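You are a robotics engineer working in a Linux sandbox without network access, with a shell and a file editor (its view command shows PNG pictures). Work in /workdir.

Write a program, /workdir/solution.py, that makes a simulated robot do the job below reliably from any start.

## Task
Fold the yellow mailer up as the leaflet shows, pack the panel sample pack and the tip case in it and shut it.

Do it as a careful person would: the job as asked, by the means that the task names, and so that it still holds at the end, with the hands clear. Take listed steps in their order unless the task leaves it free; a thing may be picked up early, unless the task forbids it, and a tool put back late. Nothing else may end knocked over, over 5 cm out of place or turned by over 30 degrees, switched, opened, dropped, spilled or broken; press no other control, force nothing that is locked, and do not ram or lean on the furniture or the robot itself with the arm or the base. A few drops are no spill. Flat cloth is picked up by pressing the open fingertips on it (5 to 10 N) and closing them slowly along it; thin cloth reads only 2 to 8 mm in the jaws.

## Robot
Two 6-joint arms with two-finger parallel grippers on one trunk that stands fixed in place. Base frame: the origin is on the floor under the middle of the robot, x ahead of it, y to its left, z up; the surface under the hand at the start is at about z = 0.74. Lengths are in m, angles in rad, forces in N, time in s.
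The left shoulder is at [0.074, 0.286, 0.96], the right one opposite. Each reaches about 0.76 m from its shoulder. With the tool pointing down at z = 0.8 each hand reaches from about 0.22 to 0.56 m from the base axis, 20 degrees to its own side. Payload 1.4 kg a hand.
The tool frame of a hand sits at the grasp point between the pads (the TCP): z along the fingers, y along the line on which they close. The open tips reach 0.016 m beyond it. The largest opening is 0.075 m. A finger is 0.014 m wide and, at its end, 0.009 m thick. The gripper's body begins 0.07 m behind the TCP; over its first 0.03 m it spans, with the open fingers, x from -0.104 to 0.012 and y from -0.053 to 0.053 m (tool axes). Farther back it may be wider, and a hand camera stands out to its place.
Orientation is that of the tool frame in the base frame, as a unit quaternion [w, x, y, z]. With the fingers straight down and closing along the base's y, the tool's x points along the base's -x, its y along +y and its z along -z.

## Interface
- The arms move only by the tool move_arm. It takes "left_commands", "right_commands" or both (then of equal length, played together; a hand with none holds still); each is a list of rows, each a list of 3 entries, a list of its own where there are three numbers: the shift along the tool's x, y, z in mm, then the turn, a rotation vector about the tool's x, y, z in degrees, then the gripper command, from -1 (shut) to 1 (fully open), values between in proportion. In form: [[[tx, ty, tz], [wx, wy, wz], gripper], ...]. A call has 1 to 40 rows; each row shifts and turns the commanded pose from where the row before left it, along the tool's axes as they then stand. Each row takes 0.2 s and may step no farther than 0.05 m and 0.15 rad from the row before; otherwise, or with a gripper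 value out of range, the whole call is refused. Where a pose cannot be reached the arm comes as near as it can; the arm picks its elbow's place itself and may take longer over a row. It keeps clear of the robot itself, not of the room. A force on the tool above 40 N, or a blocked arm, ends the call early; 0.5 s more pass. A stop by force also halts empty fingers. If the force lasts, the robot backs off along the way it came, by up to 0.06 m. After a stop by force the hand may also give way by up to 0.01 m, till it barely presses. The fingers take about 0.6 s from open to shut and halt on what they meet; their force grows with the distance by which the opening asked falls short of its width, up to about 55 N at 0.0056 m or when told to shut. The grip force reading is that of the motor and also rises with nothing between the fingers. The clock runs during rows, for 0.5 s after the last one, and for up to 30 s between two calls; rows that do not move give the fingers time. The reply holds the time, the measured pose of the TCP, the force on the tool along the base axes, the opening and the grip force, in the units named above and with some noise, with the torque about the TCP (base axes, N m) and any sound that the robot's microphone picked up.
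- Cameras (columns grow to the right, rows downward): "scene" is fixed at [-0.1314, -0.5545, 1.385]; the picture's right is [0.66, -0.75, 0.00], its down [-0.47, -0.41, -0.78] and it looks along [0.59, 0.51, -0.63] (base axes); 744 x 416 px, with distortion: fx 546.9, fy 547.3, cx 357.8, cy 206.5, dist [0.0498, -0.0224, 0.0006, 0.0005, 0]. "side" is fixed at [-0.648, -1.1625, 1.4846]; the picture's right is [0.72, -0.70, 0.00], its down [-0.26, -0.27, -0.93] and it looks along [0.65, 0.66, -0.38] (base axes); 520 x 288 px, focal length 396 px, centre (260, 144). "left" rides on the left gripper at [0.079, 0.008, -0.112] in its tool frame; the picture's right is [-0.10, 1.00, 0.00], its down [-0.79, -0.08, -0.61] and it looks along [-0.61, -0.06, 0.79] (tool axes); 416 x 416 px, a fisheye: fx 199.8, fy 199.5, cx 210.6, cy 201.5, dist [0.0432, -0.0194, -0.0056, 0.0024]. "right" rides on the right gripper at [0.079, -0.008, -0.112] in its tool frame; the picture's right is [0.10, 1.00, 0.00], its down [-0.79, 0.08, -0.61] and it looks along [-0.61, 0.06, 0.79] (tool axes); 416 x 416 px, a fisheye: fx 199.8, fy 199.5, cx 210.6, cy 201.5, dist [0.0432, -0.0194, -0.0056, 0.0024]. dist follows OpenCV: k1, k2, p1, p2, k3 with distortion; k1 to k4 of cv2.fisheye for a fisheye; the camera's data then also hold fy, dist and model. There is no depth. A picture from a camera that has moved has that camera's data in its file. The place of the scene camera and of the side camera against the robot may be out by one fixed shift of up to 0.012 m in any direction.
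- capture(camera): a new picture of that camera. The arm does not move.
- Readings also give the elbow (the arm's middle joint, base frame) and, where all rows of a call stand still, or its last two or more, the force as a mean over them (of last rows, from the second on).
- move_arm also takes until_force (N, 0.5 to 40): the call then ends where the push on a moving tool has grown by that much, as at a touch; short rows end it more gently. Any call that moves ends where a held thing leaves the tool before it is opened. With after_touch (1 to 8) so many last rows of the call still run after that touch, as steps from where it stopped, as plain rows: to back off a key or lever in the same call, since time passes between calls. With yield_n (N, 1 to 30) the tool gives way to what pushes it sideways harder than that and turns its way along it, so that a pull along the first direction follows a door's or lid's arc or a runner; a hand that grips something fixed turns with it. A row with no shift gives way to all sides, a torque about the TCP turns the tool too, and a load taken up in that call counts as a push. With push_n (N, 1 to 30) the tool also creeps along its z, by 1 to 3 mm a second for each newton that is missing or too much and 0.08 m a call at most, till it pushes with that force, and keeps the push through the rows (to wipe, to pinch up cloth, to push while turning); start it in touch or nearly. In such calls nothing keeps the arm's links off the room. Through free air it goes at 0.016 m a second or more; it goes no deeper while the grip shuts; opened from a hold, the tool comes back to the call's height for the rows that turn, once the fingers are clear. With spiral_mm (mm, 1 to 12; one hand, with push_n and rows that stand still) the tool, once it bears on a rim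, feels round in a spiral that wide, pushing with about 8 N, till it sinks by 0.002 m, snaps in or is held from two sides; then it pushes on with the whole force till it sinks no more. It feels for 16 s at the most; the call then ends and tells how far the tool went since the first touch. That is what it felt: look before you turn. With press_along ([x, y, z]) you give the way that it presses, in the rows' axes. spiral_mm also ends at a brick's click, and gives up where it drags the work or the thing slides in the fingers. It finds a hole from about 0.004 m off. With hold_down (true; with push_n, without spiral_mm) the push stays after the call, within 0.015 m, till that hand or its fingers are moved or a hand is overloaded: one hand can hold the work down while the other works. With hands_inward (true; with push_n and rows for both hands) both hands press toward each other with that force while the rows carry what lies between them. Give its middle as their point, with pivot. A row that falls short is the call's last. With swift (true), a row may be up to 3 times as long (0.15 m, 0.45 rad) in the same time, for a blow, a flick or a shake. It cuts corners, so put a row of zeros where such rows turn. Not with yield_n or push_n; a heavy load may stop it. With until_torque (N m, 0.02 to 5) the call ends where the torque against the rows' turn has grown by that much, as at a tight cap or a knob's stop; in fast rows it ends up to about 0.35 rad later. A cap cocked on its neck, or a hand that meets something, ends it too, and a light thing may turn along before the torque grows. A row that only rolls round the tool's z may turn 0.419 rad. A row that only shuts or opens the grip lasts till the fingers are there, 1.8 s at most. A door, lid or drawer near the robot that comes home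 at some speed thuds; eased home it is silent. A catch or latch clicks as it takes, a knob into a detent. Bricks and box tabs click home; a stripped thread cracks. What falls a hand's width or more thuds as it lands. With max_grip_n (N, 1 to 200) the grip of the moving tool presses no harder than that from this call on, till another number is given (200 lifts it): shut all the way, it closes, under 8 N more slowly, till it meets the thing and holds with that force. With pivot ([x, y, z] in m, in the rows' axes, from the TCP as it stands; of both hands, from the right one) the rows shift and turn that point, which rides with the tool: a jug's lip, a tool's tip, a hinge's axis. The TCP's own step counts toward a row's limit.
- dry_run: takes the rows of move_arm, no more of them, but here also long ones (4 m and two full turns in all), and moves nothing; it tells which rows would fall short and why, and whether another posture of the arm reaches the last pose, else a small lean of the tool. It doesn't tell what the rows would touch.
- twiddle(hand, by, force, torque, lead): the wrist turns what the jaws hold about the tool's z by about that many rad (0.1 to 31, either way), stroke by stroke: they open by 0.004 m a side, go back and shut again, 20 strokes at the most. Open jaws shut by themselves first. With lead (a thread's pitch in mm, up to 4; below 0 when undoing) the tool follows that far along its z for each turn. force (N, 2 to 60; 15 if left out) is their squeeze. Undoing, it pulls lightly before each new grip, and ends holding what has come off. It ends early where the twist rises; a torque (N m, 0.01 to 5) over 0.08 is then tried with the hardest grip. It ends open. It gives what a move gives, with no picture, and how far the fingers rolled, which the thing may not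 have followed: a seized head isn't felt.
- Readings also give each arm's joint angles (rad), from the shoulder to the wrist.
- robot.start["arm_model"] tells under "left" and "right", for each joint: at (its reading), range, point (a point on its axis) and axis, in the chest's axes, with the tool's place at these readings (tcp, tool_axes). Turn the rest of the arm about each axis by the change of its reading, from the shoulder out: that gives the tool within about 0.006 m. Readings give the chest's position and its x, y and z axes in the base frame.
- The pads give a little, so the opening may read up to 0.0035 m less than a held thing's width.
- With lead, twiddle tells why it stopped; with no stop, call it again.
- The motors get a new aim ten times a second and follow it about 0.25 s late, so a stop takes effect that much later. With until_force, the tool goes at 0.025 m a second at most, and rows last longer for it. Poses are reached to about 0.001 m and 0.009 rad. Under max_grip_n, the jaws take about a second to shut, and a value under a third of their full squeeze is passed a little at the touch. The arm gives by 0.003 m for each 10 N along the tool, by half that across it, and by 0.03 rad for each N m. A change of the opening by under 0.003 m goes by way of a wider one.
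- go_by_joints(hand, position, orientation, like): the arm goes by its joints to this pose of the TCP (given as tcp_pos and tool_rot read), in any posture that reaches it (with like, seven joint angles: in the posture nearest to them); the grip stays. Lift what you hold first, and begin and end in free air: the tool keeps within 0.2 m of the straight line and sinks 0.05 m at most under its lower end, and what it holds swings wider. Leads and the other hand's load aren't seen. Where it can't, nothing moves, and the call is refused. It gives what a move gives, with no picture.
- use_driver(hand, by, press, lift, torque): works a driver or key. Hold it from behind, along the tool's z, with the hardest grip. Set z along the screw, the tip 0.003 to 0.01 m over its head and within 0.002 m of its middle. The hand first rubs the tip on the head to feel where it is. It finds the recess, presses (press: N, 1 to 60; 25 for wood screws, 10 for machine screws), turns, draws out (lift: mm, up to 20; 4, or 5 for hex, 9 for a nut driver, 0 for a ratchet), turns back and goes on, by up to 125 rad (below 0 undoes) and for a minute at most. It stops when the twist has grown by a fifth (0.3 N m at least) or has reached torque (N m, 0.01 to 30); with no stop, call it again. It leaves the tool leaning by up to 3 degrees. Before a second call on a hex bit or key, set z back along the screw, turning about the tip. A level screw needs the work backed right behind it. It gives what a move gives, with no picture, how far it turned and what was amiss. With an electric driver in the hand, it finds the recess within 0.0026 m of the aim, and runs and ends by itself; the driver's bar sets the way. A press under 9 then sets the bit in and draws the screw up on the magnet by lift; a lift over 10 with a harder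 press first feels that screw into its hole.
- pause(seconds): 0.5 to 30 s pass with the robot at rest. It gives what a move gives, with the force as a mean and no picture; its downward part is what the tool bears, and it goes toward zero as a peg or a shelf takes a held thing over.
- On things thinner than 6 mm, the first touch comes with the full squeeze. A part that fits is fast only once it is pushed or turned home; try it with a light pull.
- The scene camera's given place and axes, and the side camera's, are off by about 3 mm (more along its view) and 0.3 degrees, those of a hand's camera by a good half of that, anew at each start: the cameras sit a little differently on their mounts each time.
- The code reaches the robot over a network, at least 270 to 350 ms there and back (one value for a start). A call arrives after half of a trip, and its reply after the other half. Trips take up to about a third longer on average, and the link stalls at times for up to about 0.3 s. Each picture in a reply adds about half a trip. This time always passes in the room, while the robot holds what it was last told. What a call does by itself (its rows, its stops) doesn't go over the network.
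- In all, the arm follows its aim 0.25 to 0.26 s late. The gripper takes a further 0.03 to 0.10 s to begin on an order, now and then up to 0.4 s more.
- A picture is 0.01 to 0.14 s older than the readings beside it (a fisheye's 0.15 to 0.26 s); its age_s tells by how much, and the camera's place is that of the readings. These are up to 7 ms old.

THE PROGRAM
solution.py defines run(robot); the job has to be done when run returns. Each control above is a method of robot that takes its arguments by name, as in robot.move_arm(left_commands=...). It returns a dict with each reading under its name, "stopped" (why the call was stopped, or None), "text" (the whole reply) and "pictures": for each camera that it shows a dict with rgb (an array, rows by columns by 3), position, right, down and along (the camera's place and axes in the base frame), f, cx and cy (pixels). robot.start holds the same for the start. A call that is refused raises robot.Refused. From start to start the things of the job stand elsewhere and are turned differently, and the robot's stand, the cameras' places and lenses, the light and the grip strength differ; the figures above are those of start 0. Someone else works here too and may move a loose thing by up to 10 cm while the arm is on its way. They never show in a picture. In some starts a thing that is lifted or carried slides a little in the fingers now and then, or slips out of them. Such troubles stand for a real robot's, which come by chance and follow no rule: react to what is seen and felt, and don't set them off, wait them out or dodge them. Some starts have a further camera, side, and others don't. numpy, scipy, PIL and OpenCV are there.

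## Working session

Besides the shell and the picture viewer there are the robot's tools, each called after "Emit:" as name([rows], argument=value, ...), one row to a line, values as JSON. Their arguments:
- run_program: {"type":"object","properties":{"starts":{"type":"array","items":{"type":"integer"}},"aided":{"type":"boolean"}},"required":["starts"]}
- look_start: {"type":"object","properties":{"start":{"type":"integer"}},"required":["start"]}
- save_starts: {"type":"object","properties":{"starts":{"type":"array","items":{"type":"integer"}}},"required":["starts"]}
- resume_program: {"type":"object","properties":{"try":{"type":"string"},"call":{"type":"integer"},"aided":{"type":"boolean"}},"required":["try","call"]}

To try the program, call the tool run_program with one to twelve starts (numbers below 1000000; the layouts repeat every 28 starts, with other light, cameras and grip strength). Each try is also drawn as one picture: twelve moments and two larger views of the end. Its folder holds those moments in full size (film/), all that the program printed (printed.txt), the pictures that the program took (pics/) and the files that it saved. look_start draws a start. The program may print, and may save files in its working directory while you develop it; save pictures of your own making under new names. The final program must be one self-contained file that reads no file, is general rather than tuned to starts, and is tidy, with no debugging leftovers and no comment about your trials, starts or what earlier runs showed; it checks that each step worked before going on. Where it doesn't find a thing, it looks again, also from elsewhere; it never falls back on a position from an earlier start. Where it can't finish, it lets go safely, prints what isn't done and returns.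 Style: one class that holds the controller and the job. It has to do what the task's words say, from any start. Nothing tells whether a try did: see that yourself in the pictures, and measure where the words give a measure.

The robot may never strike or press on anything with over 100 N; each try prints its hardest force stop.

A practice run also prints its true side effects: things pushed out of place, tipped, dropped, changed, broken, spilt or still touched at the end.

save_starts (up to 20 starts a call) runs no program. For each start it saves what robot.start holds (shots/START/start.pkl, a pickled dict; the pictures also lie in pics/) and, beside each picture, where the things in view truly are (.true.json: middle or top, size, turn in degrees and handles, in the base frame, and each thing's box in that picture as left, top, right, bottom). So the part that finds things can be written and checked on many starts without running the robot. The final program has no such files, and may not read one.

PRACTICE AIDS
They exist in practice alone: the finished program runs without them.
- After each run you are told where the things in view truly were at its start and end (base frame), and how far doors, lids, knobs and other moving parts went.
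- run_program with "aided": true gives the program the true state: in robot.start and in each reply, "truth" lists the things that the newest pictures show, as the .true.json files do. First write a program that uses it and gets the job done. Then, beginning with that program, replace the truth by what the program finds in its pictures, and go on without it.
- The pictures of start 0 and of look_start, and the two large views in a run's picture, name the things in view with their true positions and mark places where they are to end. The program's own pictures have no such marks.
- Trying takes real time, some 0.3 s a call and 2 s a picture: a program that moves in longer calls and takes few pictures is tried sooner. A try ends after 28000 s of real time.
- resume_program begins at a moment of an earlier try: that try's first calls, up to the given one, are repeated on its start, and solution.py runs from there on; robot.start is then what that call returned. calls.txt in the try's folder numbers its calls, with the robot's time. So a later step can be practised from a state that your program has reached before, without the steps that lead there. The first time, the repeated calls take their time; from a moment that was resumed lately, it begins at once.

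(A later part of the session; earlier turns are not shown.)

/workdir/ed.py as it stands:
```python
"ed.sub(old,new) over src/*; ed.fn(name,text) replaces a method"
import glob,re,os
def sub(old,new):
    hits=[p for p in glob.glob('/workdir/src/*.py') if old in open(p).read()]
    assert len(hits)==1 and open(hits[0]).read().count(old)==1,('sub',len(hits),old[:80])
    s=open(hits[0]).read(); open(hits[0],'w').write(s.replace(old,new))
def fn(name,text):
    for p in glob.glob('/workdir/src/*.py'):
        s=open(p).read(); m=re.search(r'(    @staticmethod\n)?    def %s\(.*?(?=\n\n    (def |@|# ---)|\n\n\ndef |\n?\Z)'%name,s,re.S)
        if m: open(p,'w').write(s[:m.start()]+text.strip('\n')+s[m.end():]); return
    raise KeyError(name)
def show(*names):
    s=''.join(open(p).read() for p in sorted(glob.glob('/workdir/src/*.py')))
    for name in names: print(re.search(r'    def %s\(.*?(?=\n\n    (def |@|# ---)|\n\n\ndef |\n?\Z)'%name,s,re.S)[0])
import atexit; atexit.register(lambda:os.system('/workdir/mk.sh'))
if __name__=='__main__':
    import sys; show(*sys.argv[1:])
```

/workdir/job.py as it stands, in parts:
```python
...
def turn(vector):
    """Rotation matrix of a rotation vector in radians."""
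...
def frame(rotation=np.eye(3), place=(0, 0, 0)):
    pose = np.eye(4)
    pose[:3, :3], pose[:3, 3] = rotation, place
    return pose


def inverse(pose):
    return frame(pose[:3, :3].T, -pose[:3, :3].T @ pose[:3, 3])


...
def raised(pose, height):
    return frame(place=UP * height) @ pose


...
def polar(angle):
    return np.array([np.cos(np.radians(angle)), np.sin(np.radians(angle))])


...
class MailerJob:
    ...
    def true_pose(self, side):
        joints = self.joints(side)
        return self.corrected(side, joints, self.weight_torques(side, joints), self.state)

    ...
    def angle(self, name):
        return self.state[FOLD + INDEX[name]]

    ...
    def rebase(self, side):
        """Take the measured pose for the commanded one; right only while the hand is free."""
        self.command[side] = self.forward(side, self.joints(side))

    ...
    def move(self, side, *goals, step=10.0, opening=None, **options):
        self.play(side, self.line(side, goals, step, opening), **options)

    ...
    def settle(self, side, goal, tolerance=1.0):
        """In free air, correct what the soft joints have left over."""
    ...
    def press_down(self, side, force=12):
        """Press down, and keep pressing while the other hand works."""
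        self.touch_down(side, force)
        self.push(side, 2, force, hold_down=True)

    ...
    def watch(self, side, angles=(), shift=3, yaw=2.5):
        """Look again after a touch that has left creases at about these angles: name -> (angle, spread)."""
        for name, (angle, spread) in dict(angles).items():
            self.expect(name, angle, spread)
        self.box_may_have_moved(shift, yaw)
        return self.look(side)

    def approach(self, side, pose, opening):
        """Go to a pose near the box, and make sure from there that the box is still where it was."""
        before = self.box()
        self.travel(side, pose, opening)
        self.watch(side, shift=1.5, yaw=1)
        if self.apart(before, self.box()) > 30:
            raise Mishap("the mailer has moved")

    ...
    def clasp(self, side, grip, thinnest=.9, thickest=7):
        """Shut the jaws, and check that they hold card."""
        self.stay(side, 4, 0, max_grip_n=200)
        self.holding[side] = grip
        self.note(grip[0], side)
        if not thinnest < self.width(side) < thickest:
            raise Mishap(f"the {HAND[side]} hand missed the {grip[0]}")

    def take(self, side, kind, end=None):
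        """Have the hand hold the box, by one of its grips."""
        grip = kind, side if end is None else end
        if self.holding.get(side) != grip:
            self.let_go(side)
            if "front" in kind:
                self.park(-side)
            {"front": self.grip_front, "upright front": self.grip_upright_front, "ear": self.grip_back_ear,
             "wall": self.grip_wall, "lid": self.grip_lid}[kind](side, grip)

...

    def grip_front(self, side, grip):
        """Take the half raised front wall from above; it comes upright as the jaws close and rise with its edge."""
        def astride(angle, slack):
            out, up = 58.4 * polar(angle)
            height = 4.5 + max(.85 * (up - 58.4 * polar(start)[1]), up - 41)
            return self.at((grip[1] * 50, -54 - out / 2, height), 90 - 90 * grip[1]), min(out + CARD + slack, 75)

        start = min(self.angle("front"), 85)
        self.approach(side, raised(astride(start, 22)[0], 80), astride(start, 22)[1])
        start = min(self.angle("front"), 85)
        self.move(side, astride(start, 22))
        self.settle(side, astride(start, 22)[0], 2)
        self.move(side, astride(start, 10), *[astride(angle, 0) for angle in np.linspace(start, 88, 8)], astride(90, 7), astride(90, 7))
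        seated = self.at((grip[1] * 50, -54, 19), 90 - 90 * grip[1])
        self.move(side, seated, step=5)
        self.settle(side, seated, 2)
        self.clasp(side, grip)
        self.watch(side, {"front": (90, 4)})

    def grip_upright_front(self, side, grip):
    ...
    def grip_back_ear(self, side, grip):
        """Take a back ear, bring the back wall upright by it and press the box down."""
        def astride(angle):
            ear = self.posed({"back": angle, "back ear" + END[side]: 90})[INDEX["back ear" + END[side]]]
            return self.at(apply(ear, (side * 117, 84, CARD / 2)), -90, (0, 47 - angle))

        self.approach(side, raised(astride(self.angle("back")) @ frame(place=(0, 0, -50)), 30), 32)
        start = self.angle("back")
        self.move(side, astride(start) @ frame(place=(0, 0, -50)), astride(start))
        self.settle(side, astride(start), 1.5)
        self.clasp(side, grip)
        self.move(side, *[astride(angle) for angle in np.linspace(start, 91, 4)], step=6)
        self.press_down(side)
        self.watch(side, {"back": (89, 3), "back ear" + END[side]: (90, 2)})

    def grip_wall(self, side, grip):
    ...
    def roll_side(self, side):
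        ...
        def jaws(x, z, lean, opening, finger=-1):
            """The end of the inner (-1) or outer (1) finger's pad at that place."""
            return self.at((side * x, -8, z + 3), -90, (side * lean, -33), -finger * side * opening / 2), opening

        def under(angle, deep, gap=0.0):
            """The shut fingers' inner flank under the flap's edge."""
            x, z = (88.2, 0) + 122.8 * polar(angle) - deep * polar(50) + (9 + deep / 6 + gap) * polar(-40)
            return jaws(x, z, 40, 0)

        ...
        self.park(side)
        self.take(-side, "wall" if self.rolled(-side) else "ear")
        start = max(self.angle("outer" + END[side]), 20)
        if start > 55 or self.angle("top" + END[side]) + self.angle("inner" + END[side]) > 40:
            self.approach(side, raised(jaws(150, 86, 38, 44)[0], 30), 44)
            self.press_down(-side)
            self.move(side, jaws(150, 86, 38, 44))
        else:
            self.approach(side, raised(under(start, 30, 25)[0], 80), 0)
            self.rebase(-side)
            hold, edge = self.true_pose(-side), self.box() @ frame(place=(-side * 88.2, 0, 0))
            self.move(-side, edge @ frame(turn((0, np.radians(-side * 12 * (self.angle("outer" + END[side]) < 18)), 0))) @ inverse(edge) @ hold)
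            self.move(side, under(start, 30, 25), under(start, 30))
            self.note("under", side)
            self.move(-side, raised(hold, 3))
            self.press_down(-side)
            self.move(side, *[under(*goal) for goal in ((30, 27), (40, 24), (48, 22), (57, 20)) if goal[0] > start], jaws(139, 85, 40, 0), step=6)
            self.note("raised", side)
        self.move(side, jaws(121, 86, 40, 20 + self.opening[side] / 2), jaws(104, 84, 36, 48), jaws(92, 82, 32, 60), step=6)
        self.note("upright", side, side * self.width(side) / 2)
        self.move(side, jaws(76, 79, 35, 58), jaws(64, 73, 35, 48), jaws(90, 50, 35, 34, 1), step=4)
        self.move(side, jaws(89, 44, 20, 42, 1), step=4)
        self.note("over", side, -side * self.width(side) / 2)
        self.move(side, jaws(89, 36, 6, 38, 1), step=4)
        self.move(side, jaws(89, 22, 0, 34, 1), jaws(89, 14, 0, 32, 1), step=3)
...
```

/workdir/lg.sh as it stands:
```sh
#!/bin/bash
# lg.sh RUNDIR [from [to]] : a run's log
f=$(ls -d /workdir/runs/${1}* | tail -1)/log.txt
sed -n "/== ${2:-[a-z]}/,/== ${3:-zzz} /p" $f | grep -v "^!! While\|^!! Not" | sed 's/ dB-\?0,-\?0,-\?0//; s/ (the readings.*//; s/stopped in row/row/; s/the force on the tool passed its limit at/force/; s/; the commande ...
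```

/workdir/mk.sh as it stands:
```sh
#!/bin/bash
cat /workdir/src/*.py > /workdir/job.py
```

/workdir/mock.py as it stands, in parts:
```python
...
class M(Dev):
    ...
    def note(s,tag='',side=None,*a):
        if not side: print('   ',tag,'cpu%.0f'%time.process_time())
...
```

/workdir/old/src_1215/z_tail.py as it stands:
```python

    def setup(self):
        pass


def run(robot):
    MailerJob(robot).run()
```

```bash
cd /workdir
python3 - <<'E'
from ed import *
fn('grip_front','''    def grip_front(self, side, grip):
        """Take the half raised front wall from above; it comes upright as the jaws close and rise with its edge."""
        def astride(angle, slack):
            cos, sin = polar(angle)
            depth = min(.3 * 58.4 * sin + .7 * 58.4 * polar(start)[1] - 6, 41)
            span = (depth * cos + CARD) / sin
            return self.at((grip[1] * 50, -54 - 58.4 * cos + span / 2, 58.4 * sin - depth), 90 - 90 * grip[1]), min(span + slack, 75)

        start = min(self.angle("front"), 85)
        self.approach(side, raised(astride(start, 24)[0], 80), astride(start, 24)[1])
        start = min(self.angle("front"), 85)
        self.move(side, astride(start, 24))
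        self.settle(side, astride(start, 24)[0], 2)
        self.move(side, astride(start, 10), *[astride(angle, 0) for angle in np.linspace(start, 90, 9)], astride(90, 3), astride(90, 9))
        self.note("astride", side)
        self.move(side, self.at((grip[1] * 50, -54, 20), 90 - 90 * grip[1]), step=4)
        self.clasp(side, grip)
        self.watch(side, {"front": (90, 4)}, 6)
''')
sub('''        self.move(side, *[astride(angle) for angle in np.linspace(start, 91, 4)], step=6)
        self.press_down(side)
        self.watch(side, {"back": (89, 3), "back ear" + END[side]: (90, 2)})
''','''        self.move(side, *[raised(astride(angle), 2) for angle in np.linspace(start, 85, 3)], step=6)
        self.press_down(side)
        self.watch(side, {"back": (87, 3), "back ear" + END[side]: (90, 2)})
        self.trim_back(side)

    def trim_back(self, side):
        """Have the back wall a little short of upright, where a side flap can pass the lid and go in."""
        for _ in range(3):
            self.note("trim", side)
            if 85 < self.angle("back") < 89.3:
                return
            hinge = self.box() @ frame(place=(0, 54, 0))
            self.rebase(side)
            turned = hinge @ frame(turn((np.radians(86.5 - self.angle("back")), 0, 0))) @ inverse(hinge)
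            self.move(side, raised(turned @ self.true_pose(side), 3))
            self.press_down(side)
            self.watch(side, {"back": (87, 2.5)})
''')
sub('''            x, z = (88.2, 0) + 122.8 * polar(angle) - deep * polar(50) + (9 + deep / 6 + gap) * polar(-40)
            return jaws(x, z, 40, 0)''','''            x, z = (88.2, 0) + 122.8 * polar(angle) - deep * polar(50) + (9 + deep / 6) * polar(-40)
            return jaws(x + gap, z + 2, 40, 0)''')
sub('''            self.approach(side, raised(under(start, 30, 25)[0], 80), 0)
            self.rebase(-side)
            hold, edge = self.true_pose(-side), self.box() @ frame(place=(-side * 88.2, 0, 0))
            self.move(-side, edge @ frame(turn((0, np.radians(-side * 12 * (self.angle("outer" + END[side]) < 18)), 0))) @ inverse(edge) @ hold)
            self.move(side, under(start, 30, 25), under(start, 30))
            self.note("under", side)
            self.move(-side, raised(hold, 3))
            self.press_down(-side)
''','''            self.approach(side, raised(under(start, 30, 30)[0], 80), 0)
            self.rebase(-side)
            hold, edge = raised(self.true_pose(-side), 6), self.box() @ frame(place=(-side * 88.2, 0, 0))
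            self.move(-side, hold, edge @ frame(turn((0, np.radians(-side * 11 * (self.angle("outer" + END[side]) < 18)), 0))) @ inverse(edge) @ hold)
            self.move(side, under(start, 30, 30), under(start, 30))
            self.note("under", side)
            self.move(-side, hold)
            self.press_down(-side)
            self.note("back down", -side)
''')
E
cat solution.py; python3 mock.py 079_start0 ct 2>&1 | tail -3 | cut -c1-200; cat src/z_tail.py
```

```text
import sys; sys.path.insert(0,'/workdir')
from hx import *
def run(robot):
  d=Dev(robot); d.oracle=1; d.go()
!! The mailer is folded, packed and shut.
The mailer is folded, packed and shut.
end  fm:0 ct:1 rfw:2 fbw:1 ffw:1 flbe:1 flfe:1 frbe:1 frfe:1 rrw:1 rlw:1 ptc:1 psp:1 frw:1 ftf:1 flw:1 sl:1

    # ------------------------------------------------------------------ the job

    def explore(self):
        shots = self.survey()
        shots += self.calibrate()
        self.note_items(shots)
        self.map_table(shots)
        self.explored = True

    def recover(self):
        """After a mishap, get both hands clear and see how things stand."""
        for side in sorted(HAND, key=lambda side: side in self.holding):
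            if side not in self.holding and self.where(side)[2] < 215:
                self.holding[side] = "card" if self.opening[side] < self.width(side) - 1 else "pin", side
            for action in (self.let_go, self.park):
                with contextlib.suppress(Mishap):
                    action(side)

    def steps(self):
        """The job: what each step is called, whether it is done, and how to do it."""
        bent = lambda name, angle: lambda: self.angle(name) > angle
        yield "finding the mailer", lambda: self.explored, self.explore
        yield "clearing the table", lambda: self.cleared, self.clear_table
        yield "raising the front wall", bent("front", 27), self.raise_front
        yield "folding the back wall", bent("back", 52), self.crease_back
        yield "folding the front wall", bent("front", 70), self.crease_front
        for side in (-1, 1):
            for wall in ("back", "front"):
                yield f"folding the {HAND[side]} {wall} ear", bent(f"{wall} ear{END[side]}", 76), partial(self.fold_ear, side, wall)
        for side in (1, -1):
            yield f"rolling the {HAND[side]} wall", partial(self.rolled, side), partial(self.roll_side, side)
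        for name in ITEMS:
            yield f"packing the {name}", partial(self.packed.__contains__, name), partial(self.pack, name)
        yield "folding the right wing", bent("wing+", 88), partial(self.fold_wing, 1)
        yield "folding the tuck flap", bent("tuck", 45), self.fold_tuck
        yield "folding the left wing", bent("wing-", 88), partial(self.fold_wing, -1)
        yield "shutting the lid", lambda: self.lid_slope() < 12, self.shut_lid

    def achieve(self, what, done, action, tries=7):
        """Work at a step till it is seen to be done."""
        for _ in range(tries):
            if done():
                return True
            try:
                action()
            except Mishap as mishap:
                print(f"While {what}: {mishap}.")
                self.recover()
        return done()

    def run(self):
        steps = list(self.steps())
        while steps and self.achieve(*steps[0]):
            steps.pop(0)
        self.recover()
        print("Not done: " + ", ".join(step[0] for step in steps) if steps else "The mailer is folded, packed and shut.")


def run(robot):
    MailerJob(robot).run()
```

Emit:
run_program(starts=[24,0,19,2,3,23], aided=true)

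```text
start 24: the program ran to its end; ended at 470 s after 217 calls; force stops 0; side effects: sb box is still touched; sb box left side is still touched; picture: runs/082_start24/film.png
truly, at the start (base frame, m): yellow mailer middle [0.398, -0.156, 0.741], turned -148.0 degrees; panel sample pack middle [0.55, 0.115, 0.749], turned 170.0 degrees; yellow mailer inside top [0.4, -0.159, 0.743], turned -148.0 degrees; tip case middle [0.737, -0.101, 0.748], turned 7.0 degrees; yellow mailer right back ear middle [0.35, -0.283, 0.741], turned to 0.0 degrees (shut 90.0, open 0.0); yellow mailer right outer wall middle [0.299, -0.219, 0.741], turned to -0.0 degrees (shut 90.0, open 0.0); yellow mailer right wall top middle [0.271, -0.236, 0.741], turned to 0.0 degrees (shut 90.0, open 0.0); yellow mailer right inner wall middle [0.243, -0.253, 0.741], turned to 0.0 degrees (shut 90.0, open 0.0); yellow mailer right lid wing middle [0.404, -0.349, 0.741], turned to 0.0 degrees (shut 90.0, open 0.0); yellow mailer back wall middle [0.443, -0.226, 0.741], turned to -0.0 degrees (shut 90.0, open 0.0); yellow mailer left front ear middle [0.446, -0.028, 0.741], turned to -0.0 degrees (shut 90.0, open 0.0); yellow mailer lid middle [0.487, -0.295, 0.741], turned to -0.0 degrees (shut 90.0, open 0.0); yellow mailer right front ear middle [0.263, -0.144, 0.741], turned to -0.0 degrees (shut 90.0, open 0.0); yellow mailer front wall middle [0.354, -0.085, 0.741], turned to 0.0 degrees (shut 90.0, open 0.0); brake nut middle [0.223, -0.407, 0.747], turned -135.0 degrees; driver card middle [0.297, -0.46, 0.76], turned -130.0 degrees
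truly, at the end (base frame, m): yellow mailer middle [0.143, -0.265, 0.787], turned -77.0 degrees; panel sample pack middle [0.584, 0.058, 0.749], turned 122.0 degrees; yellow mailer inside top [0.14, -0.266, 0.785], turned -77.0 degrees; tip case middle [0.482, -0.479, 0.748], turned -38.0 degrees; yellow mailer right front ear middle [0.226, -0.356, 0.83], turned to 1.3 degrees (shut 90.0, open 0.0); yellow mailer front wall middle [0.202, -0.25, 0.828], turned to -60.5 degrees (shut 90.0, open 0.0); yellow mailer right outer wall middle [0.17, -0.38, 0.79], turned to 0.0 degrees (shut 90.0, open 0.0); yellow mailer right wall top middle [0.177, -0.412, 0.791], turned to 0.8 degrees (shut 90.0, open 0.0); yellow mailer right inner wall middle [0.185, -0.443, 0.791], turned to 0.5 degrees (shut 90.0, open 0.0); brake nut middle [0.223, -0.407, 0.747], turned -135.0 degrees; yellow mailer right lid wing middle [0.214, -0.35, 0.746], turned to 0.8 degrees (shut 90.0, open 0.0); driver card middle [0.297, -0.46, 0.76], turned -130.0 degrees; yellow mailer right back ear middle [0.139, -0.378, 0.761], turned to -1.4 degrees (shut 90.0, open 0.0); yellow mailer tuck flap middle [0.268, -0.237, 0.745], turned to 0.3 degrees (shut 90.0, open 0.0); wire spool middle [0.23, -0.513, 0.757], turned -135.0 degrees; yellow mailer lid middle [0.192, -0.254, 0.743], turned to 33.4 degrees (shut 90.0, open 0.0)
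truly, parts that move: yellow mailer right back ear turns from 90 (shut) to 0 (open) degrees: 0 at the start, 0 to 0 on the way, 0 at the end; yellow mailer right outer wall turns from 90 (shut) to 0 (open) degrees: -0 at the start, -0 to -0 on the way, 0 at the end; yellow mailer right wall top turns from 90 (shut) to 0 (open) degrees: 0 at the start, 0 to 0 on the way, 0 at the end; yellow mailer right inner wall turns from 90 (shut) to 0 (open) degrees: 0 at the start, 0 to 0 on the way, 0 at the end; yellow mailer right lid wing turns from 90 (shut) to 0 (open) degrees: 0 at the start, 0 to 0 on the way, 0 at the end; yellow mailer back wall turns from 90 (shut) to 0 (open) degrees: -0 at the start, -0 to -0 on the way, -0 at the end; yellow mailer left front ear turns from 90 (shut) to 0 (open) degrees: -0 at the start, -0 to -0 on the way, 0 at the end; yellow mailer lid turns from 90 (shut) to 0 (open) degrees: -0 at the start, -0 to -0 on the way, -0 at the end
While folding the back wall: the right arm fell short.
While folding the front wall: the left arm fell short.
While folding the front wall: the left arm fell short.
While folding the front wall: the left arm fell short.
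Not done: folding the front wall, folding the left back ear, folding the left front ear, f
 fm:1 ct:1 rfw:3 fbw:1 ffw:3

start 0: the program ran to its end; ended at 1330 s after 663 calls; force stops 1, the hardest at 40 N; side effects: none; picture: runs/082_start0/film.png
truly, at the start (base frame, m): yellow mailer middle [0.332, -0.103, 0.741], turned 138.0 degrees; panel sample pack middle [0.489, 0.055, 0.749], turned 30.0 degrees; yellow mailer inside top [0.329, -0.106, 0.743], turned 138.0 degrees; tip case middle [0.597, -0.129, 0.748], turned 121.0 degrees; yellow mailer left back ear middle [0.358, -0.236, 0.741], turned to 0.0 degrees (shut 90.0, open 0.0); yellow mailer back wall middle [0.276, -0.165, 0.741], turned to -0.0 degrees (shut 90.0, open 0.0); yellow mailer left lid wing middle [0.294, -0.292, 0.741], turned to 0.0 degrees (shut 90.0, open 0.0); yellow mailer right front ear middle [0.307, 0.031, 0.741], turned to -0.0 degrees (shut 90.0, open 0.0); yellow mailer left outer wall middle [0.42, -0.182, 0.741], turned to -0.0 degrees (shut 90.0, open 0.0); yellow mailer right wall top middle [0.22, -0.002, 0.741], turned to -0.0 degrees (shut 90.0, open 0.0); yellow mailer right inner wall middle [0.196, 0.02, 0.741], turned to -0.0 degrees (shut 90.0, open 0.0); yellow mailer lid middle [0.221, -0.226, 0.741], turned to -0.0 degrees (shut 90.0, open 0.0); yellow mailer right outer wall middle [0.245, -0.024, 0.741], turned to -0.0 degrees (shut 90.0, open 0.0); yellow mailer left wall top middle [0.444, -0.204, 0.741], turned to 0.0 degrees (shut 90.0, open 0.0); yellow mailer left inner wall middle [0.468, -0.225, 0.741], turned to 0.0 degrees (shut 90.0, open 0.0); yellow mailer left front ear middle [0.468, -0.115, 0.741], turned to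 -0.0 degrees (shut 90.0, open 0.0)
truly, at the end (base frame, m): yellow mailer middle [0.377, -0.091, 0.741], turned -79.0 degrees; panel sample pack middle [0.368, -0.098, 0.752], turned 100.0 degrees; yellow mailer inside top [0.381, -0.091, 0.743], turned -79.0 degrees; tip case middle [0.416, -0.088, 0.751], turned -79.0 degrees; driver card middle [0.191, -0.424, 0.76], turned -130.0 degrees; yellow mailer right wall top middle [0.393, -0.175, 0.801], turned to 84.0 degrees (shut 90.0, open 0.0); yellow mailer right front ear middle [0.361, -0.181, 0.771], turned to 89.4 degrees (shut 90.0, open 0.0); brake nut middle [0.117, -0.371, 0.747], turned -135.0 degrees; yellow mailer right outer wall middle [0.394, -0.178, 0.771], turned to 89.6 degrees (shut 90.0, open 0.0); yellow mailer right inner wall middle [0.393, -0.172, 0.772], turned to 95.9 degrees (shut 90.0, open 0.0); yellow mailer right lid wing middle [0.396, -0.167, 0.777], turned to 88.3 degrees (shut 90.0, open 0.0); wire spool middle [0.124, -0.477, 0.757], turned -135.0 degrees; yellow mailer left wall top middle [0.361, -0.008, 0.801], turned to 89.2 degrees (shut 90.0, open 0.0); yellow mailer front wall middle [0.322, -0.102, 0.771], turned to 85.8 degrees (shut 90.0, open 0.0); yellow mailer lid middle [0.381, -0.091, 0.798], turned to 95.0 degrees (shut 90.0, open 0.0); yellow mailer tuck flap middle [0.328, -0.101, 0.77], turned to 84.0 degrees (shut 90.0, open 0.0)
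truly, parts that move: yellow mailer left back ear turns from 90 (shut) to 0 (open) degrees: 0 at the start, 0 to 0 on the way, 0 at the end; yellow mailer back wall turns from 90 (shut) to 0 (open) degrees: -0 at the start, -0 to -0 on the way, -0 at the end; yellow mailer left lid wing turns from 90 (shut) to 0 (open) degrees: 0 at the start, 0 to 0 on the way, 0 at the end; yellow mailer right front ear turns from 90 (shut) to 0 (open) degrees: -0 at the start, -0 to -0 on the way, -0 at the end; yellow mailer left outer wall turns from 90 (shut) to 0 (open) degrees: -0 at the start, -0 to -0 on the way, 0 at the end; yellow mailer right wall top turns from 90 (shut) to 0 (open) degrees: -0 at the start, -0 to -0 on the way, -0 at the end; yellow mailer right inner wall turns from 90 (shut) to 0 (open) degrees: -0 at the start, -0 to -0 on the way, -0 at the end; yellow mailer lid turns from 90 (shut) to 0 (open) degrees: -0 at the start, -0 to -0 on the way, -0 at the end
While raising the front wall: stopped in row 5 (right hand): the force on the tool passed 
While packing the tip case: the tip case is not where it was.
While folding the right wing: the left arm fell short.
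The mailer is folded, packed and shut.
 fm:1 ct:1 rfw:3 fbw:1 ffw:1 flbe:1 flfe:1 frbe:1 frfe:1 rrw:1 rlw:1 ptc:2 psp:1 frw:2 ftf:1 flw:1 sl:1

start 19: the program ran to its end; ended at 1427 s after 713 calls; force stops 0; side effects: none; picture: runs/082_start19/film.png
truly, at the start (base frame, m): yellow mailer middle [0.417, -0.006, 0.741], turned -122.0 degrees; panel sample pack middle [0.506, 0.271, 0.749], turned -19.0 degrees; yellow mailer inside top [0.421, -0.008, 0.743], turned -122.0 degrees; tip case middle [0.562, 0.352, 0.748], turned 23.0 degrees; yellow mailer right front ear middle [0.29, -0.054, 0.741], turned to -0.0 degrees (shut 90.0, open 0.0); yellow mailer right outer wall middle [0.354, -0.106, 0.741], turned to -0.0 degrees (shut 90.0, open 0.0); yellow mailer right wall top middle [0.337, -0.134, 0.741], turned to 0.0 degrees (shut 90.0, open 0.0); yellow mailer front wall middle [0.347, 0.038, 0.741], turned to 0.0 degrees (shut 90.0, open 0.0); yellow mailer right inner wall middle [0.319, -0.161, 0.741], turned to 0.0 degrees (shut 90.0, open 0.0); yellow mailer left front ear middle [0.406, 0.13, 0.741], turned to -0.0 degrees (shut 90.0, open 0.0); yellow mailer right back ear middle [0.429, -0.142, 0.741], turned to 0.0 degrees (shut 90.0, open 0.0); yellow mailer back wall middle [0.488, -0.051, 0.741], turned to -0.0 degrees (shut 90.0, open 0.0); yellow mailer left wall top middle [0.498, 0.121, 0.741], turned to 0.0 degrees (shut 90.0, open 0.0); yellow mailer left inner wall middle [0.515, 0.149, 0.741], turned to 0.0 degrees (shut 90.0, open 0.0); yellow mailer left outer wall middle [0.48, 0.094, 0.741], turned to -0.0 degrees (shut 90.0, open 0.0); brake nut middle [0.395, -0.28, 0.747], turned -90.0 degrees
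truly, at the end (base frame, m): yellow mailer middle [0.371, -0.067, 0.741], turned -87.0 degrees; panel sample pack middle [0.359, -0.076, 0.752], turned 94.0 degrees; yellow mailer inside top [0.375, -0.067, 0.743], turned -87.0 degrees; tip case middle [0.401, -0.074, 0.751], turned 85.0 degrees; feed gear middle [0.28, -0.38, 0.744], turned -90.0 degrees; brake disc middle [0.295, -0.315, 0.744], turned -90.0 degrees; feed gear middle [0.28, -0.44, 0.744], turned -90.0 degrees; pressure washer middle [0.375, -0.36, 0.744], turned -90.0 degrees; yellow mailer right inner wall middle [0.379, -0.208, 0.787], turned to 53.6 degrees (shut 90.0, open 0.0); feed roller middle [0.28, -0.5, 0.745], turned -90.0 degrees; brake nut middle [0.413, -0.281, 0.747], turned -76.0 degrees; yellow mailer right lid wing middle [0.419, -0.144, 0.855], turned to 83.2 degrees (shut 90.0, open 0.0); yellow mailer right wall top middle [0.38, -0.215, 0.757], turned to 43.2 degrees (shut 90.0, open 0.0); wire spool middle [0.475, -0.35, 0.757], turned -90.0 degrees; yellow mailer right front ear middle [0.344, -0.154, 0.771], turned to 89.7 degrees (shut 90.0, open 0.0); feed roller middle [0.28, -0.56, 0.745], turned -90.0 degrees
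truly, parts that move: yellow mailer right front ear turns from 90 (shut) to 0 (open) degrees: -0 at the start, -0 to -0 on the way, 0 at the end; yellow mailer right outer wall turns from 90 (shut) to 0 (open) degrees: -0 at the start, -0 to 0.3 on the way, 0.3 at the end; yellow mailer right wall top turns from 90 (shut) to 0 (open) degrees: 0 at the start, 0 to 0 on the way, 0 at the end; yellow mailer front wall turns from 90 (shut) to 0 (open) degrees: 0 at the start, 0 to 29 on the way, 15.2 at the end; yellow mailer right inner wall turns from 90 (shut) to 0 (open) degrees: 0 at the start, 0 to 0 on the way, 0 at the end; yellow mailer left front ear turns from 90 (shut) to 0 (open) degrees: -0 at the start, -0 to -0 on the way, -0 at the end; yellow mailer right back ear turns from 90 (shut) to 0 (open) degrees: 0 at the start, 0 to 0 on the way, 0 at the end; yellow mailer back wall turns from 90 (shut) to 0 (open) degrees: -0 at the start, -0 to -0 on the way, -0 at the end
While packing the tip case: the mailer has moved.
While packing the tip case: the tip case is not where it was.
While folding the tuck flap: the left arm fell short.
While folding the left wing: the right hand missed the wall.
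While folding the left wing: the right hand missed the wall.
While folding the left wing: the right hand missed the wall.
Not done: folding the left wing, shutting the lid
 fm:1 ct:1 rfw:3 fbw:1 ffw:1 flbe:1 flfe:1 frbe:1 frfe:1 rrw:1 rlw:1 ptc:3 psp:1 frw:1 ftf:3 flw:3

start 2: the program ran to its end; ended at 162 s after 60 calls; force stops 0; side effects: none; picture: runs/082_start2/film.png
truly, at the start (base frame, m): yellow mailer middle [0.264, -0.273, 0.741], turned -97.0 degrees; panel sample pack middle [0.328, -0.032, 0.749], turned 83.0 degrees; yellow mailer inside top [0.268, -0.274, 0.743], turned -97.0 degrees; tip case middle [0.451, -0.114, 0.748], turned 148.0 degrees; yellow mailer left inner wall middle [0.285, -0.091, 0.741], turned to 0.0 degrees (shut 90.0, open 0.0); yellow mailer left wall top middle [0.281, -0.123, 0.741], turned to 0.0 degrees (shut 90.0, open 0.0); yellow mailer left outer wall middle [0.278, -0.156, 0.741], turned to 0.0 degrees (shut 90.0, open 0.0); yellow mailer left front ear middle [0.195, -0.156, 0.741], turned to -0.0 degrees (shut 90.0, open 0.0); yellow mailer left back ear middle [0.358, -0.175, 0.741], turned to 0.0 degrees (shut 90.0, open 0.0); yellow mailer back wall middle [0.347, -0.283, 0.741], turned to -0.0 degrees (shut 90.0, open 0.0); yellow mailer front wall middle [0.181, -0.264, 0.741], turned to 0.0 degrees (shut 90.0, open 0.0); yellow mailer right outer wall middle [0.251, -0.391, 0.741], turned to -0.0 degrees (shut 90.0, open 0.0); yellow mailer left lid wing middle [0.44, -0.194, 0.741], turned to 0.0 degrees (shut 90.0, open 0.0); yellow mailer right back ear middle [0.333, -0.391, 0.741], turned to 0.0 degrees (shut 90.0, open 0.0); yellow mailer right front ear middle [0.17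, -0.372, 0.741], turned to -0.0 degrees (shut 90.0, open 0.0); yellow mailer right wall top middle [0.247, -0.423, 0.741], turned to 0.0 degrees (shut 90.0, open 0.0)
truly, at the end (base frame, m): yellow mailer middle [0.264, -0.273, 0.741], turned -97.0 degrees; panel sample pack middle [0.328, -0.032, 0.749], turned 83.0 degrees; yellow mailer inside top [0.268, -0.274, 0.743], turned -97.0 degrees; tip case middle [0.451, -0.114, 0.748], turned 148.0 degrees; yellow mailer right back ear middle [0.333, -0.391, 0.741], turned to 0.0 degrees (shut 90.0, open 0.0); yellow mailer right outer wall middle [0.251, -0.391, 0.741], turned to -0.0 degrees (shut 90.0, open 0.0); yellow mailer right wall top middle [0.247, -0.423, 0.741], turned to 0.0 degrees (shut 90.0, open 0.0); yellow mailer back wall middle [0.347, -0.283, 0.741], turned to -0.0 degrees (shut 90.0, open 0.0); yellow mailer right inner wall middle [0.243, -0.455, 0.741], turned to 0.0 degrees (shut 90.0, open 0.0); yellow mailer right lid wing middle [0.418, -0.39, 0.741], turned to 0.0 degrees (shut 90.0, open 0.0); yellow mailer right front ear middle [0.17, -0.372, 0.741], turned to -0.0 degrees (shut 90.0, open 0.0); yellow mailer lid middle [0.428, -0.292, 0.741], turned to -0.0 degrees (shut 90.0, open 0.0); yellow mailer front wall middle [0.181, -0.264, 0.741], turned to 0.0 degrees (shut 90.0, open 0.0); yellow mailer left back ear middle [0.358, -0.175, 0.741], turned to 0.0 degrees (shut 90.0, open 0.0); driver card middle [0.156, -0.53, 0.76], turned -130.0 degrees; yellow mailer left outer wall middle [0.278, -0.156, 0.741], turned to 0.0 degrees (shut 90.0, open 0.0)
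truly, parts that move: yellow mailer left inner wall turns from 90 (shut) to 0 (open) degrees: 0 at the start, 0 to 0 on the way, 0 at the end; yellow mailer left wall top turns from 90 (shut) to 0 (open) degrees: 0 at the start, 0 to 0 on the way, 0 at the end; yellow mailer left outer wall turns from 90 (shut) to 0 (open) degrees: 0 at the start, 0 to 0 on the way, 0 at the end; yellow mailer left front ear turns from 90 (shut) to 0 (open) degrees: -0 at the start, -0 to -0 on the way, -0 at the end; yellow mailer left back ear turns from 90 (shut) to 0 (open) degrees: 0 at the start, 0 to 0 on the way, 0 at the end; yellow mailer back wall turns from 90 (shut) to 0 (open) degrees: -0 at the start, -0 to -0 on the way, -0 at the end; yellow mailer front wall turns from 90 (shut) to 0 (open) degrees: 0 at the start, 0 to 0 on the way, 0 at the end; yellow mailer right outer wall turns from 90 (shut) to 0 (open) degrees: -0 at the start, -0 to -0 on the way, -0 at the end
While clearing the table: the right arm fell short.
While clearing the table: the right arm fell short.
While clearing the table: the right arm fell short.
Not done: clearing the table, raising the front wall, folding the back wall, folding the f
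 fm:1 ct:3

start 3: the program ran to its end; ended at 382 s after 169 calls; force stops 0; side effects: none; picture: runs/082_start3/film.png
truly, at the start (base frame, m): yellow mailer middle [0.36, -0.335, 0.742], turned -141.0 degrees; panel sample pack middle [0.449, -0.022, 0.749], turned 42.0 degrees; yellow mailer inside top [0.363, -0.339, 0.744], turned -141.0 degrees; tip case middle [0.634, -0.064, 0.748], turned 105.0 degrees; yellow mailer front wall middle [0.308, -0.271, 0.742], turned to 0.0 degrees (shut 90.0, open 0.0); yellow mailer right outer wall middle [0.269, -0.41, 0.742], turned to 0.4 degrees (shut 90.0, open 0.0); yellow mailer right front ear middle [0.224, -0.34, 0.742], turned to 0.4 degrees (shut 90.0, open 0.0); yellow mailer back wall middle [0.413, -0.401, 0.742], turned to 0.0 degrees (shut 90.0, open 0.0); yellow mailer right wall top middle [0.243, -0.43, 0.742], turned to 0.0 degrees (shut 90.0, open 0.0); yellow mailer right back ear middle [0.327, -0.468, 0.742], turned to 0.4 degrees (shut 90.0, open 0.0); yellow mailer right inner wall middle [0.218, -0.45, 0.741], turned to 0.0 degrees (shut 90.0, open 0.0); yellow mailer left outer wall middle [0.452, -0.261, 0.743], turned to -0.1 degrees (shut 90.0, open 0.0); yellow mailer left front ear middle [0.393, -0.203, 0.743], turned to -0.0 degrees (shut 90.0, open 0.0); yellow mailer left back ear middle [0.497, -0.331, 0.743], turned to 0.0 degrees (shut 90.0, open 0.0); yellow mailer lid middle [0.464, -0.464, 0.743], turned to 0.1 degrees (shut 90.0, open 0.0); yellow mailer left wall top middle [0.478, -0.241, 0.744], turned to -0.0 degrees (shut 90.0, open 0.0)
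truly, at the end (base frame, m): yellow mailer middle [0.36, -0.335, 0.742], turned -141.0 degrees; panel sample pack middle [0.533, -0.01, 0.749], turned -60.0 degrees; yellow mailer inside top [0.363, -0.339, 0.744], turned -141.0 degrees; tip case middle [0.591, -0.07, 0.748], turned -12.0 degrees; yellow mailer right outer wall middle [0.269, -0.41, 0.742], turned to 0.4 degrees (shut 90.0, open 0.0); yellow mailer right front ear middle [0.224, -0.34, 0.742], turned to 0.4 degrees (shut 90.0, open 0.0); yellow mailer front wall middle [0.308, -0.271, 0.742], turned to 0.0 degrees (shut 90.0, open 0.0); yellow mailer right wall top middle [0.243, -0.43, 0.742], turned to 0.0 degrees (shut 90.0, open 0.0); yellow mailer right back ear middle [0.327, -0.468, 0.742], turned to 0.4 degrees (shut 90.0, open 0.0); yellow mailer right inner wall middle [0.218, -0.45, 0.741], turned to 0.0 degrees (shut 90.0, open 0.0); yellow mailer back wall middle [0.413, -0.401, 0.742], turned to 0.0 degrees (shut 90.0, open 0.0); driver card middle [0.226, -0.53, 0.76], turned -130.0 degrees; brake nut middle [0.152, -0.477, 0.747], turned -135.0 degrees; yellow mailer left front ear middle [0.393, -0.203, 0.743], turned to -0.0 degrees (shut 90.0, open 0.0); yellow mailer left outer wall middle [0.452, -0.261, 0.743], turned to -0.1 degrees (shut 90.0, open 0.0); yellow mailer right lid wing middle [0.388, -0.527, 0.742], turned to 0.1 degrees (shut 90.0, open 0.0)
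truly, parts that move: yellow mailer front wall turns from 90 (shut) to 0 (open) degrees: 0 at the start, 0 to 0 on the way, 0 at the end; yellow mailer right outer wall turns from 90 (shut) to 0 (open) degrees: 0.4 at the start, 0.4 to 0.4 on the way, 0.4 at the end; yellow mailer right front ear turns from 90 (shut) to 0 (open) degrees: 0.4 at the start, 0.4 to 0.4 on the way, 0.4 at the end; yellow mailer back wall turns from 90 (shut) to 0 (open) degrees: 0 at the start, 0 to 0 on the way, 0 at the end; yellow mailer right wall top turns from 90 (shut) to 0 (open) degrees: 0 at the start, 0 to 0 on the way, 0 at the end; yellow mailer right back ear turns from 90 (shut) to 0 (open) degrees: 0.4 at the start, 0.4 to 0.4 on the way, 0.4 at the end; yellow mailer right inner wall turns from 90 (shut) to 0 (open) degrees: 0 at the start, 0 to 0 on the way, 0 at the end; yellow mailer left outer wall turns from 90 (shut) to 0 (open) degrees: -0.1 at the start, -0.1 to -0.1 on the way, -0.1 at the end
While clearing the table: stopped in row 5 (right hand): the held thing left the tool.
While clearing the table: the right arm fell short.
While clearing the table: the tip case is not where it was.
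Not done: clearing the table, raising the front wall, folding the back wall, folding the f
 fm:1 ct:3

start 23: the program ran to its end; ended at 661 s after 256 calls; force stops 2, the hardest at 40 N; side effects: none; picture: runs/082_start23/film.png
truly, at the start (base frame, m): yellow mailer middle [0.296, -0.217, 0.741], turned 12.0 degrees; panel sample pack middle [0.584, -0.087, 0.749], turned 38.0 degrees; yellow mailer inside top [0.295, -0.213, 0.743], turned 12.0 degrees; tip case middle [0.492, 0.032, 0.748], turned 39.0 degrees; yellow mailer tuck flap middle [0.243, 0.021, 0.741], turned to -0.0 degrees (shut 90.0, open 0.0); yellow mailer lid middle [0.26, -0.056, 0.741], turned to -0.0 degrees (shut 90.0, open 0.0); yellow mailer front wall middle [0.314, -0.299, 0.741], turned to 0.0 degrees (shut 90.0, open 0.0); yellow mailer right lid wing middle [0.356, -0.034, 0.741], turned to 0.0 degrees (shut 90.0, open 0.0); yellow mailer right front ear middle [0.42, -0.274, 0.741], turned to -0.0 degrees (shut 90.0, open 0.0); yellow mailer left lid wing middle [0.164, -0.077, 0.741], turned to 0.0 degrees (shut 90.0, open 0.0); yellow mailer back wall middle [0.278, -0.136, 0.741], turned to -0.0 degrees (shut 90.0, open 0.0); yellow mailer left front ear middle [0.208, -0.321, 0.741], turned to -0.0 degrees (shut 90.0, open 0.0); yellow mailer right back ear middle [0.384, -0.114, 0.741], turned to 0.0 degrees (shut 90.0, open 0.0); yellow mailer right outer wall middle [0.411, -0.192, 0.741], turned to -0.0 degrees (shut 90.0, open 0.0); yellow mailer right wall top middle [0.443, -0.185, 0.741], turned to 0.0 degrees (shut 90.0, open 0.0); yellow mailer left back ear middle [0.172, -0.161, 0.741], turned to 0.0 degrees (shut 90.0, open 0.0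)
truly, at the end (base frame, m): yellow mailer middle [0.31, -0.107, 0.741], turned -74.0 degrees; panel sample pack middle [0.603, -0.164, 0.749], turned 41.0 degrees; yellow mailer inside top [0.314, -0.106, 0.743], turned -74.0 degrees; tip case middle [0.346, -0.483, 0.748], turned 40.0 degrees; yellow mailer left lid wing middle [0.373, 0.014, 0.846], turned to 1.1 degrees (shut 90.0, open 0.0); yellow mailer right front ear middle [0.267, -0.232, 0.758], turned to -0.2 degrees (shut 90.0, open 0.0); yellow mailer right lid wing middle [0.428, -0.176, 0.846], turned to 0.3 degrees (shut 90.0, open 0.0); yellow mailer right inner wall middle [0.361, -0.283, 0.742], turned to -0.0 degrees (shut 90.0, open 0.0); yellow mailer right wall top middle [0.352, -0.252, 0.742], turned to -0.0 degrees (shut 90.0, open 0.0); yellow mailer left inner wall middle [0.26, 0.069, 0.742], turned to -0.1 degrees (shut 90.0, open 0.0); yellow mailer right outer wall middle [0.343, -0.22, 0.742], turned to 0.6 degrees (shut 90.0, open 0.0); driver card middle [0.156, -0.46, 0.76], turned -130.0 degrees; yellow mailer right back ear middle [0.402, -0.194, 0.768], turned to 0.3 degrees (shut 90.0, open 0.0); yellow mailer left back ear middle [0.342, 0.015, 0.768], turned to 0.0 degrees (shut 90.0, open 0.0); yellow mailer left wall top middle [0.269, 0.038, 0.742], turned to -0.1 degrees (shut 90.0, open 0.0); yellow mailer tuck flap middle [0.427, -0.073, 0.919], turned to 0.3 degrees (shut 90.0, open 0.0)
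truly, parts that move: yellow mailer tuck flap turns from 90 (shut) to 0 (open) degrees: -0 at the start, -0 to -0 on the way, -0 at the end; yellow mailer lid turns from 90 (shut) to 0 (open) degrees: -0 at the start, -0 to -0 on the way, -0 at the end; yellow mailer front wall turns from 90 (shut) to 0 (open) degrees: 0 at the start, 0 to 29.4 on the way, 29.4 at the end; yellow mailer right lid wing turns from 90 (shut) to 0 (open) degrees: 0 at the start, 0 to 0 on the way, 0 at the end; yellow mailer right front ear turns from 90 (shut) to 0 (open) degrees: -0 at the start, -0 to -0 on the way, 0 at the end; yellow mailer left lid wing turns from 90 (shut) to 0 (open) degrees: 0 at the start, 0 to 0 on the way, 0 at the end; yellow mailer back wall turns from 90 (shut) to 0 (open) degrees: -0 at the start, -0 to -0 on the way, -0 at the end; yellow mailer left front ear turns from 90 (shut) to 0 (open) degrees: -0 at the start, -0 to -0 on the way, 0 at the end
While raising the front wall: stopped in row 2 (right hand): the force on the tool passed 
While folding the back wall: stopped in row 4 (right hand): the force on the tool passed i
While folding the front wall: the left arm fell short.
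While folding the front wall: the left arm fell short.
While folding the front wall: the left arm fell short.
Not done: folding the front wall, folding the left back ear, folding the left front ear, f
 fm:1 ct:1 rfw:3 fbw:2 ffw:3
```

View /workdir/runs/082_start0/film.png

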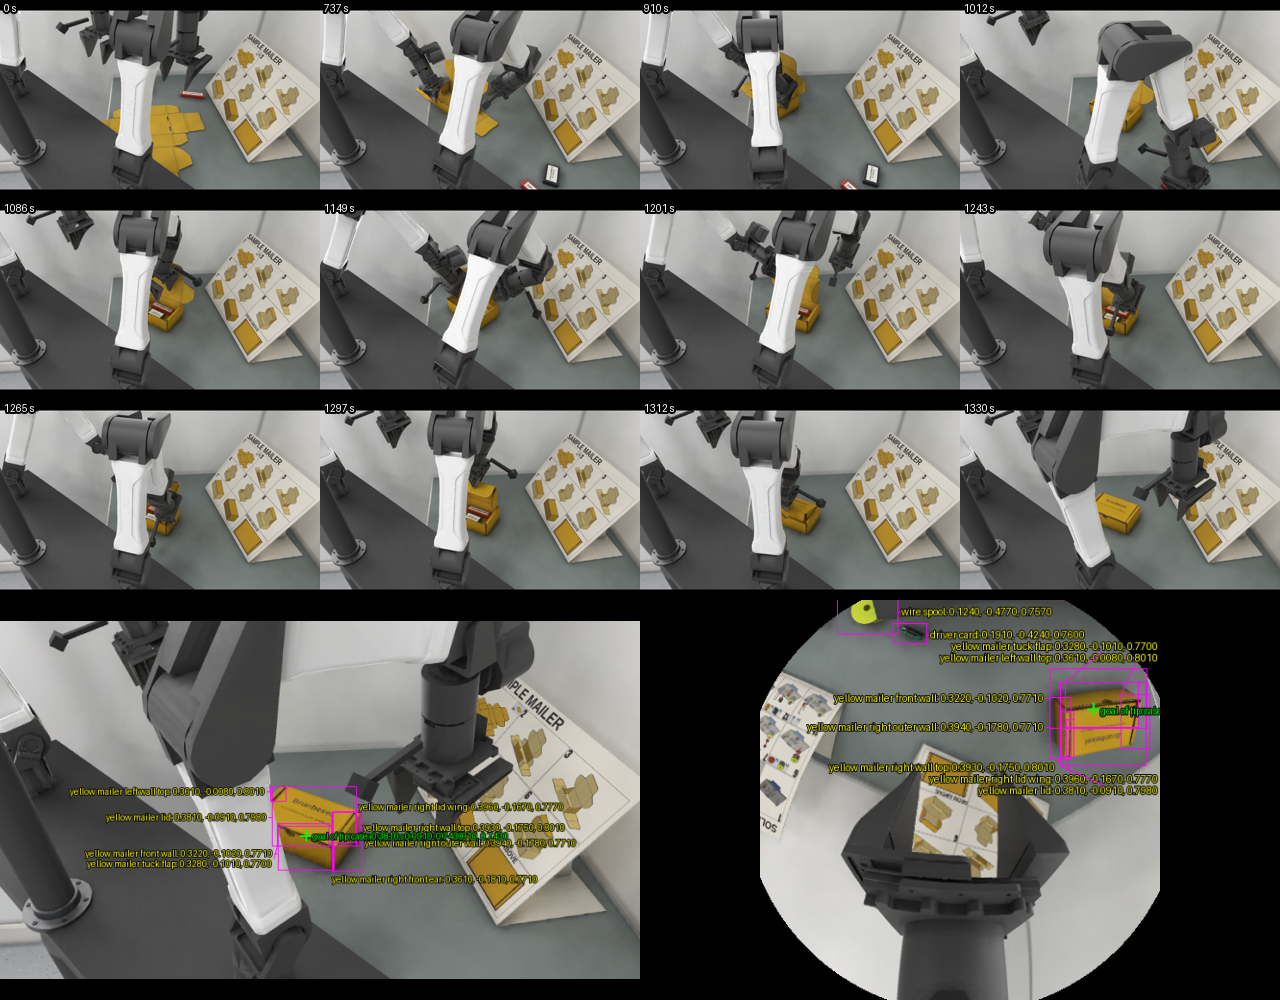

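```bash
cd /workdir; cp -r src old/src_1400; ./lg.sh 082_start0 rrw | cut -c1-170
```

```text
== rrw call 354 t 787
room roll 27 [382.  30. 743. 268.] #354 
ear w1.6 g55 #368 -85,35,39 ln0,-23 F1,1,-1 
trim w1.6 g55 #375 -88,25,31 ln-1,-38 F-2,-11,19 B=86
under w0.1 g39 #381 195,-9,14 ln44,-39 F2,-1,3 dB-2,-0,0 tilt10 o-=9 o+=2
back down w1.6 g55 #386 -87,27,30 ln-1,-39 F-4,-13,21 dB-1,-0,-2 tilt6 be-=90 B=92 o-=2 t+=8 i+=7 o+=13
raised w0.1 g39 #388 140,-8,86 ln44,-39 F1,-3,1 dB-2,1,-3 B=88 o+=57
upright w59.9 g0 #390 91,-8,88 ln36,-37 F2,-2,0 dB-3,-1,-4 be-=92 t+=5 i+=4 o+=90 be+=89
over w41.9 g0 #393 87,-4,51 ln23,-36 F1,0,4 dB-5,-3,-6 t+=81 i+=9 be+=92
wrapped w31.9 g1 #396 86,-4,21 ln1,-34 F2,-1,0 dB-5,-2,-6 be-=94 fe+=90 t+=98 i+=54 be+=90
pinched w9.1 g55 #399 81,-1,19 ln-1,-35 F-5,3,5 dB-3,-0,-5 t+=70 i+=109
seated w0.2 g39 #412 83,-6,65 ln-1,-34 F2,-6,22 
 end #415 
== rlw call 415 t 880
wall w8.3 g56 #422 85,-9,34 ln0,-33 F0,0,1 t+=74 i+=106
placed w8.3 g56 #431 87,-10,33 ln1,-33 F1,-5,10 be-=87
room roll 24 [389. -89. 743. 274.] #431 
under w0.0 g43 #437 -193,-13,16 ln-44,-38 F-1,-1,3 dB6,-1,1 tilt11 
back down w8.3 g55 #442 88,-11,29 ln1,-33 F2,-11,30 o-=15 t-=8 i-=7
raised w0.0 g42 #444 -138,-11,87 ln-44,-38 F-3,-2,1 o-=57
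upright w60.1 g0 #446 -87,-11,89 ln-37,-37 F-2,-3,2 be-=90 o-=90 fe-=90
over w41.9 g0 #449 -87,-9,50 ln-23,-35 F-4,-1,2 t-=78 i-=10
wrapped w32.4 g1 #452 -88,-9,23 ln0,-34 F1,0,4 t-=98 i-=52
pinched w8.7 g55 #455 -85,-7,17 ln1,-34 F4,1,9 t-=69 i-=111
  #465 heard: click, click
seated w0.0 g41 #467 -83,-7,60 ln0,-34 F-3,-6,21 t-=91 i-=89
 end #470 
== ptc call 470 t 986
room pack 25 [392. -89. 743. 275.] #470 
picked w25.0 g27 #484 350,-173,8 ln-26,6 F-1,-1,0 
  #490 heard: click, click
down w25.0 g28 #495 1,33,21 ln28,-19 F4,-7,12 t+=84 i+=95 lid=-2
== ptc2 call 505 t 1046
 end #507 
== psp call 507 t 1049
room pack 25 [399. -89. 743. 276.] #507 
picked w43.3 g27 #514 351,-100,6 ln5,-17 F0,-2,0 
down w43.3 g27 #524 4,-10,24 ln18,0 F1,-2,2 tilt4 
packed [ 2. -9.] #530 
 end #530 
== frw call 530 t 1085
  SHORT#531 left  row 10 (row 10: the arm would meet the other arm; short by 0.025 m and 0.052 rad)
== frw2 call 539 t 1113
wall w8.6 g56 #546 -86,-7,34 ln0,-33 F1,0,2 
placed w8.6 g55 #550 -85,-7,35 ln0,-33 F-1,-3,3 
room wing 21 [395. -70. 743. 267.] #550 
wing90 w47.8 g0 #556 85,50,101 ln53,3 F4,4,-1 dB-1,-3,-2 lid=6 w+=94
  STOP#558 row 3 (right hand): the held thing left the tool
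pinched w4.9 g10 #560 59,57,101 ln54,3 F1,3,0 lid=1 w+=172
 end #564 B=86 lid=-2 w+=98
== ftf call 564 t 1161
placed w8.6 g55 #569 -84,-7,36 ln1,-33 F-3,-2,3 
room tuck 29 [375. -87. 743. 285.] #569 
lid w2.1 g55 #580 -63,64,110 ln-66,5 F-3,-2,1 
tuck w0.0 g40 #598 18,39,166 ln20,-43 F0,6,5 dB-1,-7,-2 lid=0 tuck=100
 end #606 tuck=56
== flw call 606 t 1235
room wing 37 [364. -90. 743. 283.] #606 
wall w8.4 g55 #614 86,-14,35 ln0,-40 F-1,2,0 w+=86
wing90 w48.1 g0 #620 -81,48,101 ln-65,4 F-5,-1,1 w-=84 lid=3
  STOP#622 row 4 (left hand): the held thing left the tool
pinched w4.7 g6 #624 -55,59,103 ln-66,3 F0,1,0 dB6,2,0 w-=172 lid=0
 end #628 w-=98
== sl call 628 t 1271
room shut 27 [367. -95. 743. 281.] #628 
e75 w31.6 g1 #640 0,23,152 ln25,-5 F1,3,4 lid=14 tuck=108
e48 w32.1 g4 #642 0,-11,119 ln26,-20 F0,1,5 lid=42 tuck=116
  STOP#645 row 1 (right hand): the held thing left the tool
e36 w32.0 g3 #646 1,-20,104 ln28,-31 F1,-2,1 lid=55 w+=88
e25 w31.6 g2 #650 -1,-30,86 ln32,-41 F1,-5,2 dB-1,6,0 lid=70 tuck=103
e16 w32.6 g0 #652 -2,-27,83 ln27,-17 F0,-4,3 dB-1,6,0 lid=74 tuck=96
pressed w61.2 g0 #656 -3,-41,56 ln26,-4 F2,-3,19 dB-1,6,0 lid=95 tuck=84
 end #659 
!! The mailer is folded, packed and shut.
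== end call 663 t 1330
```

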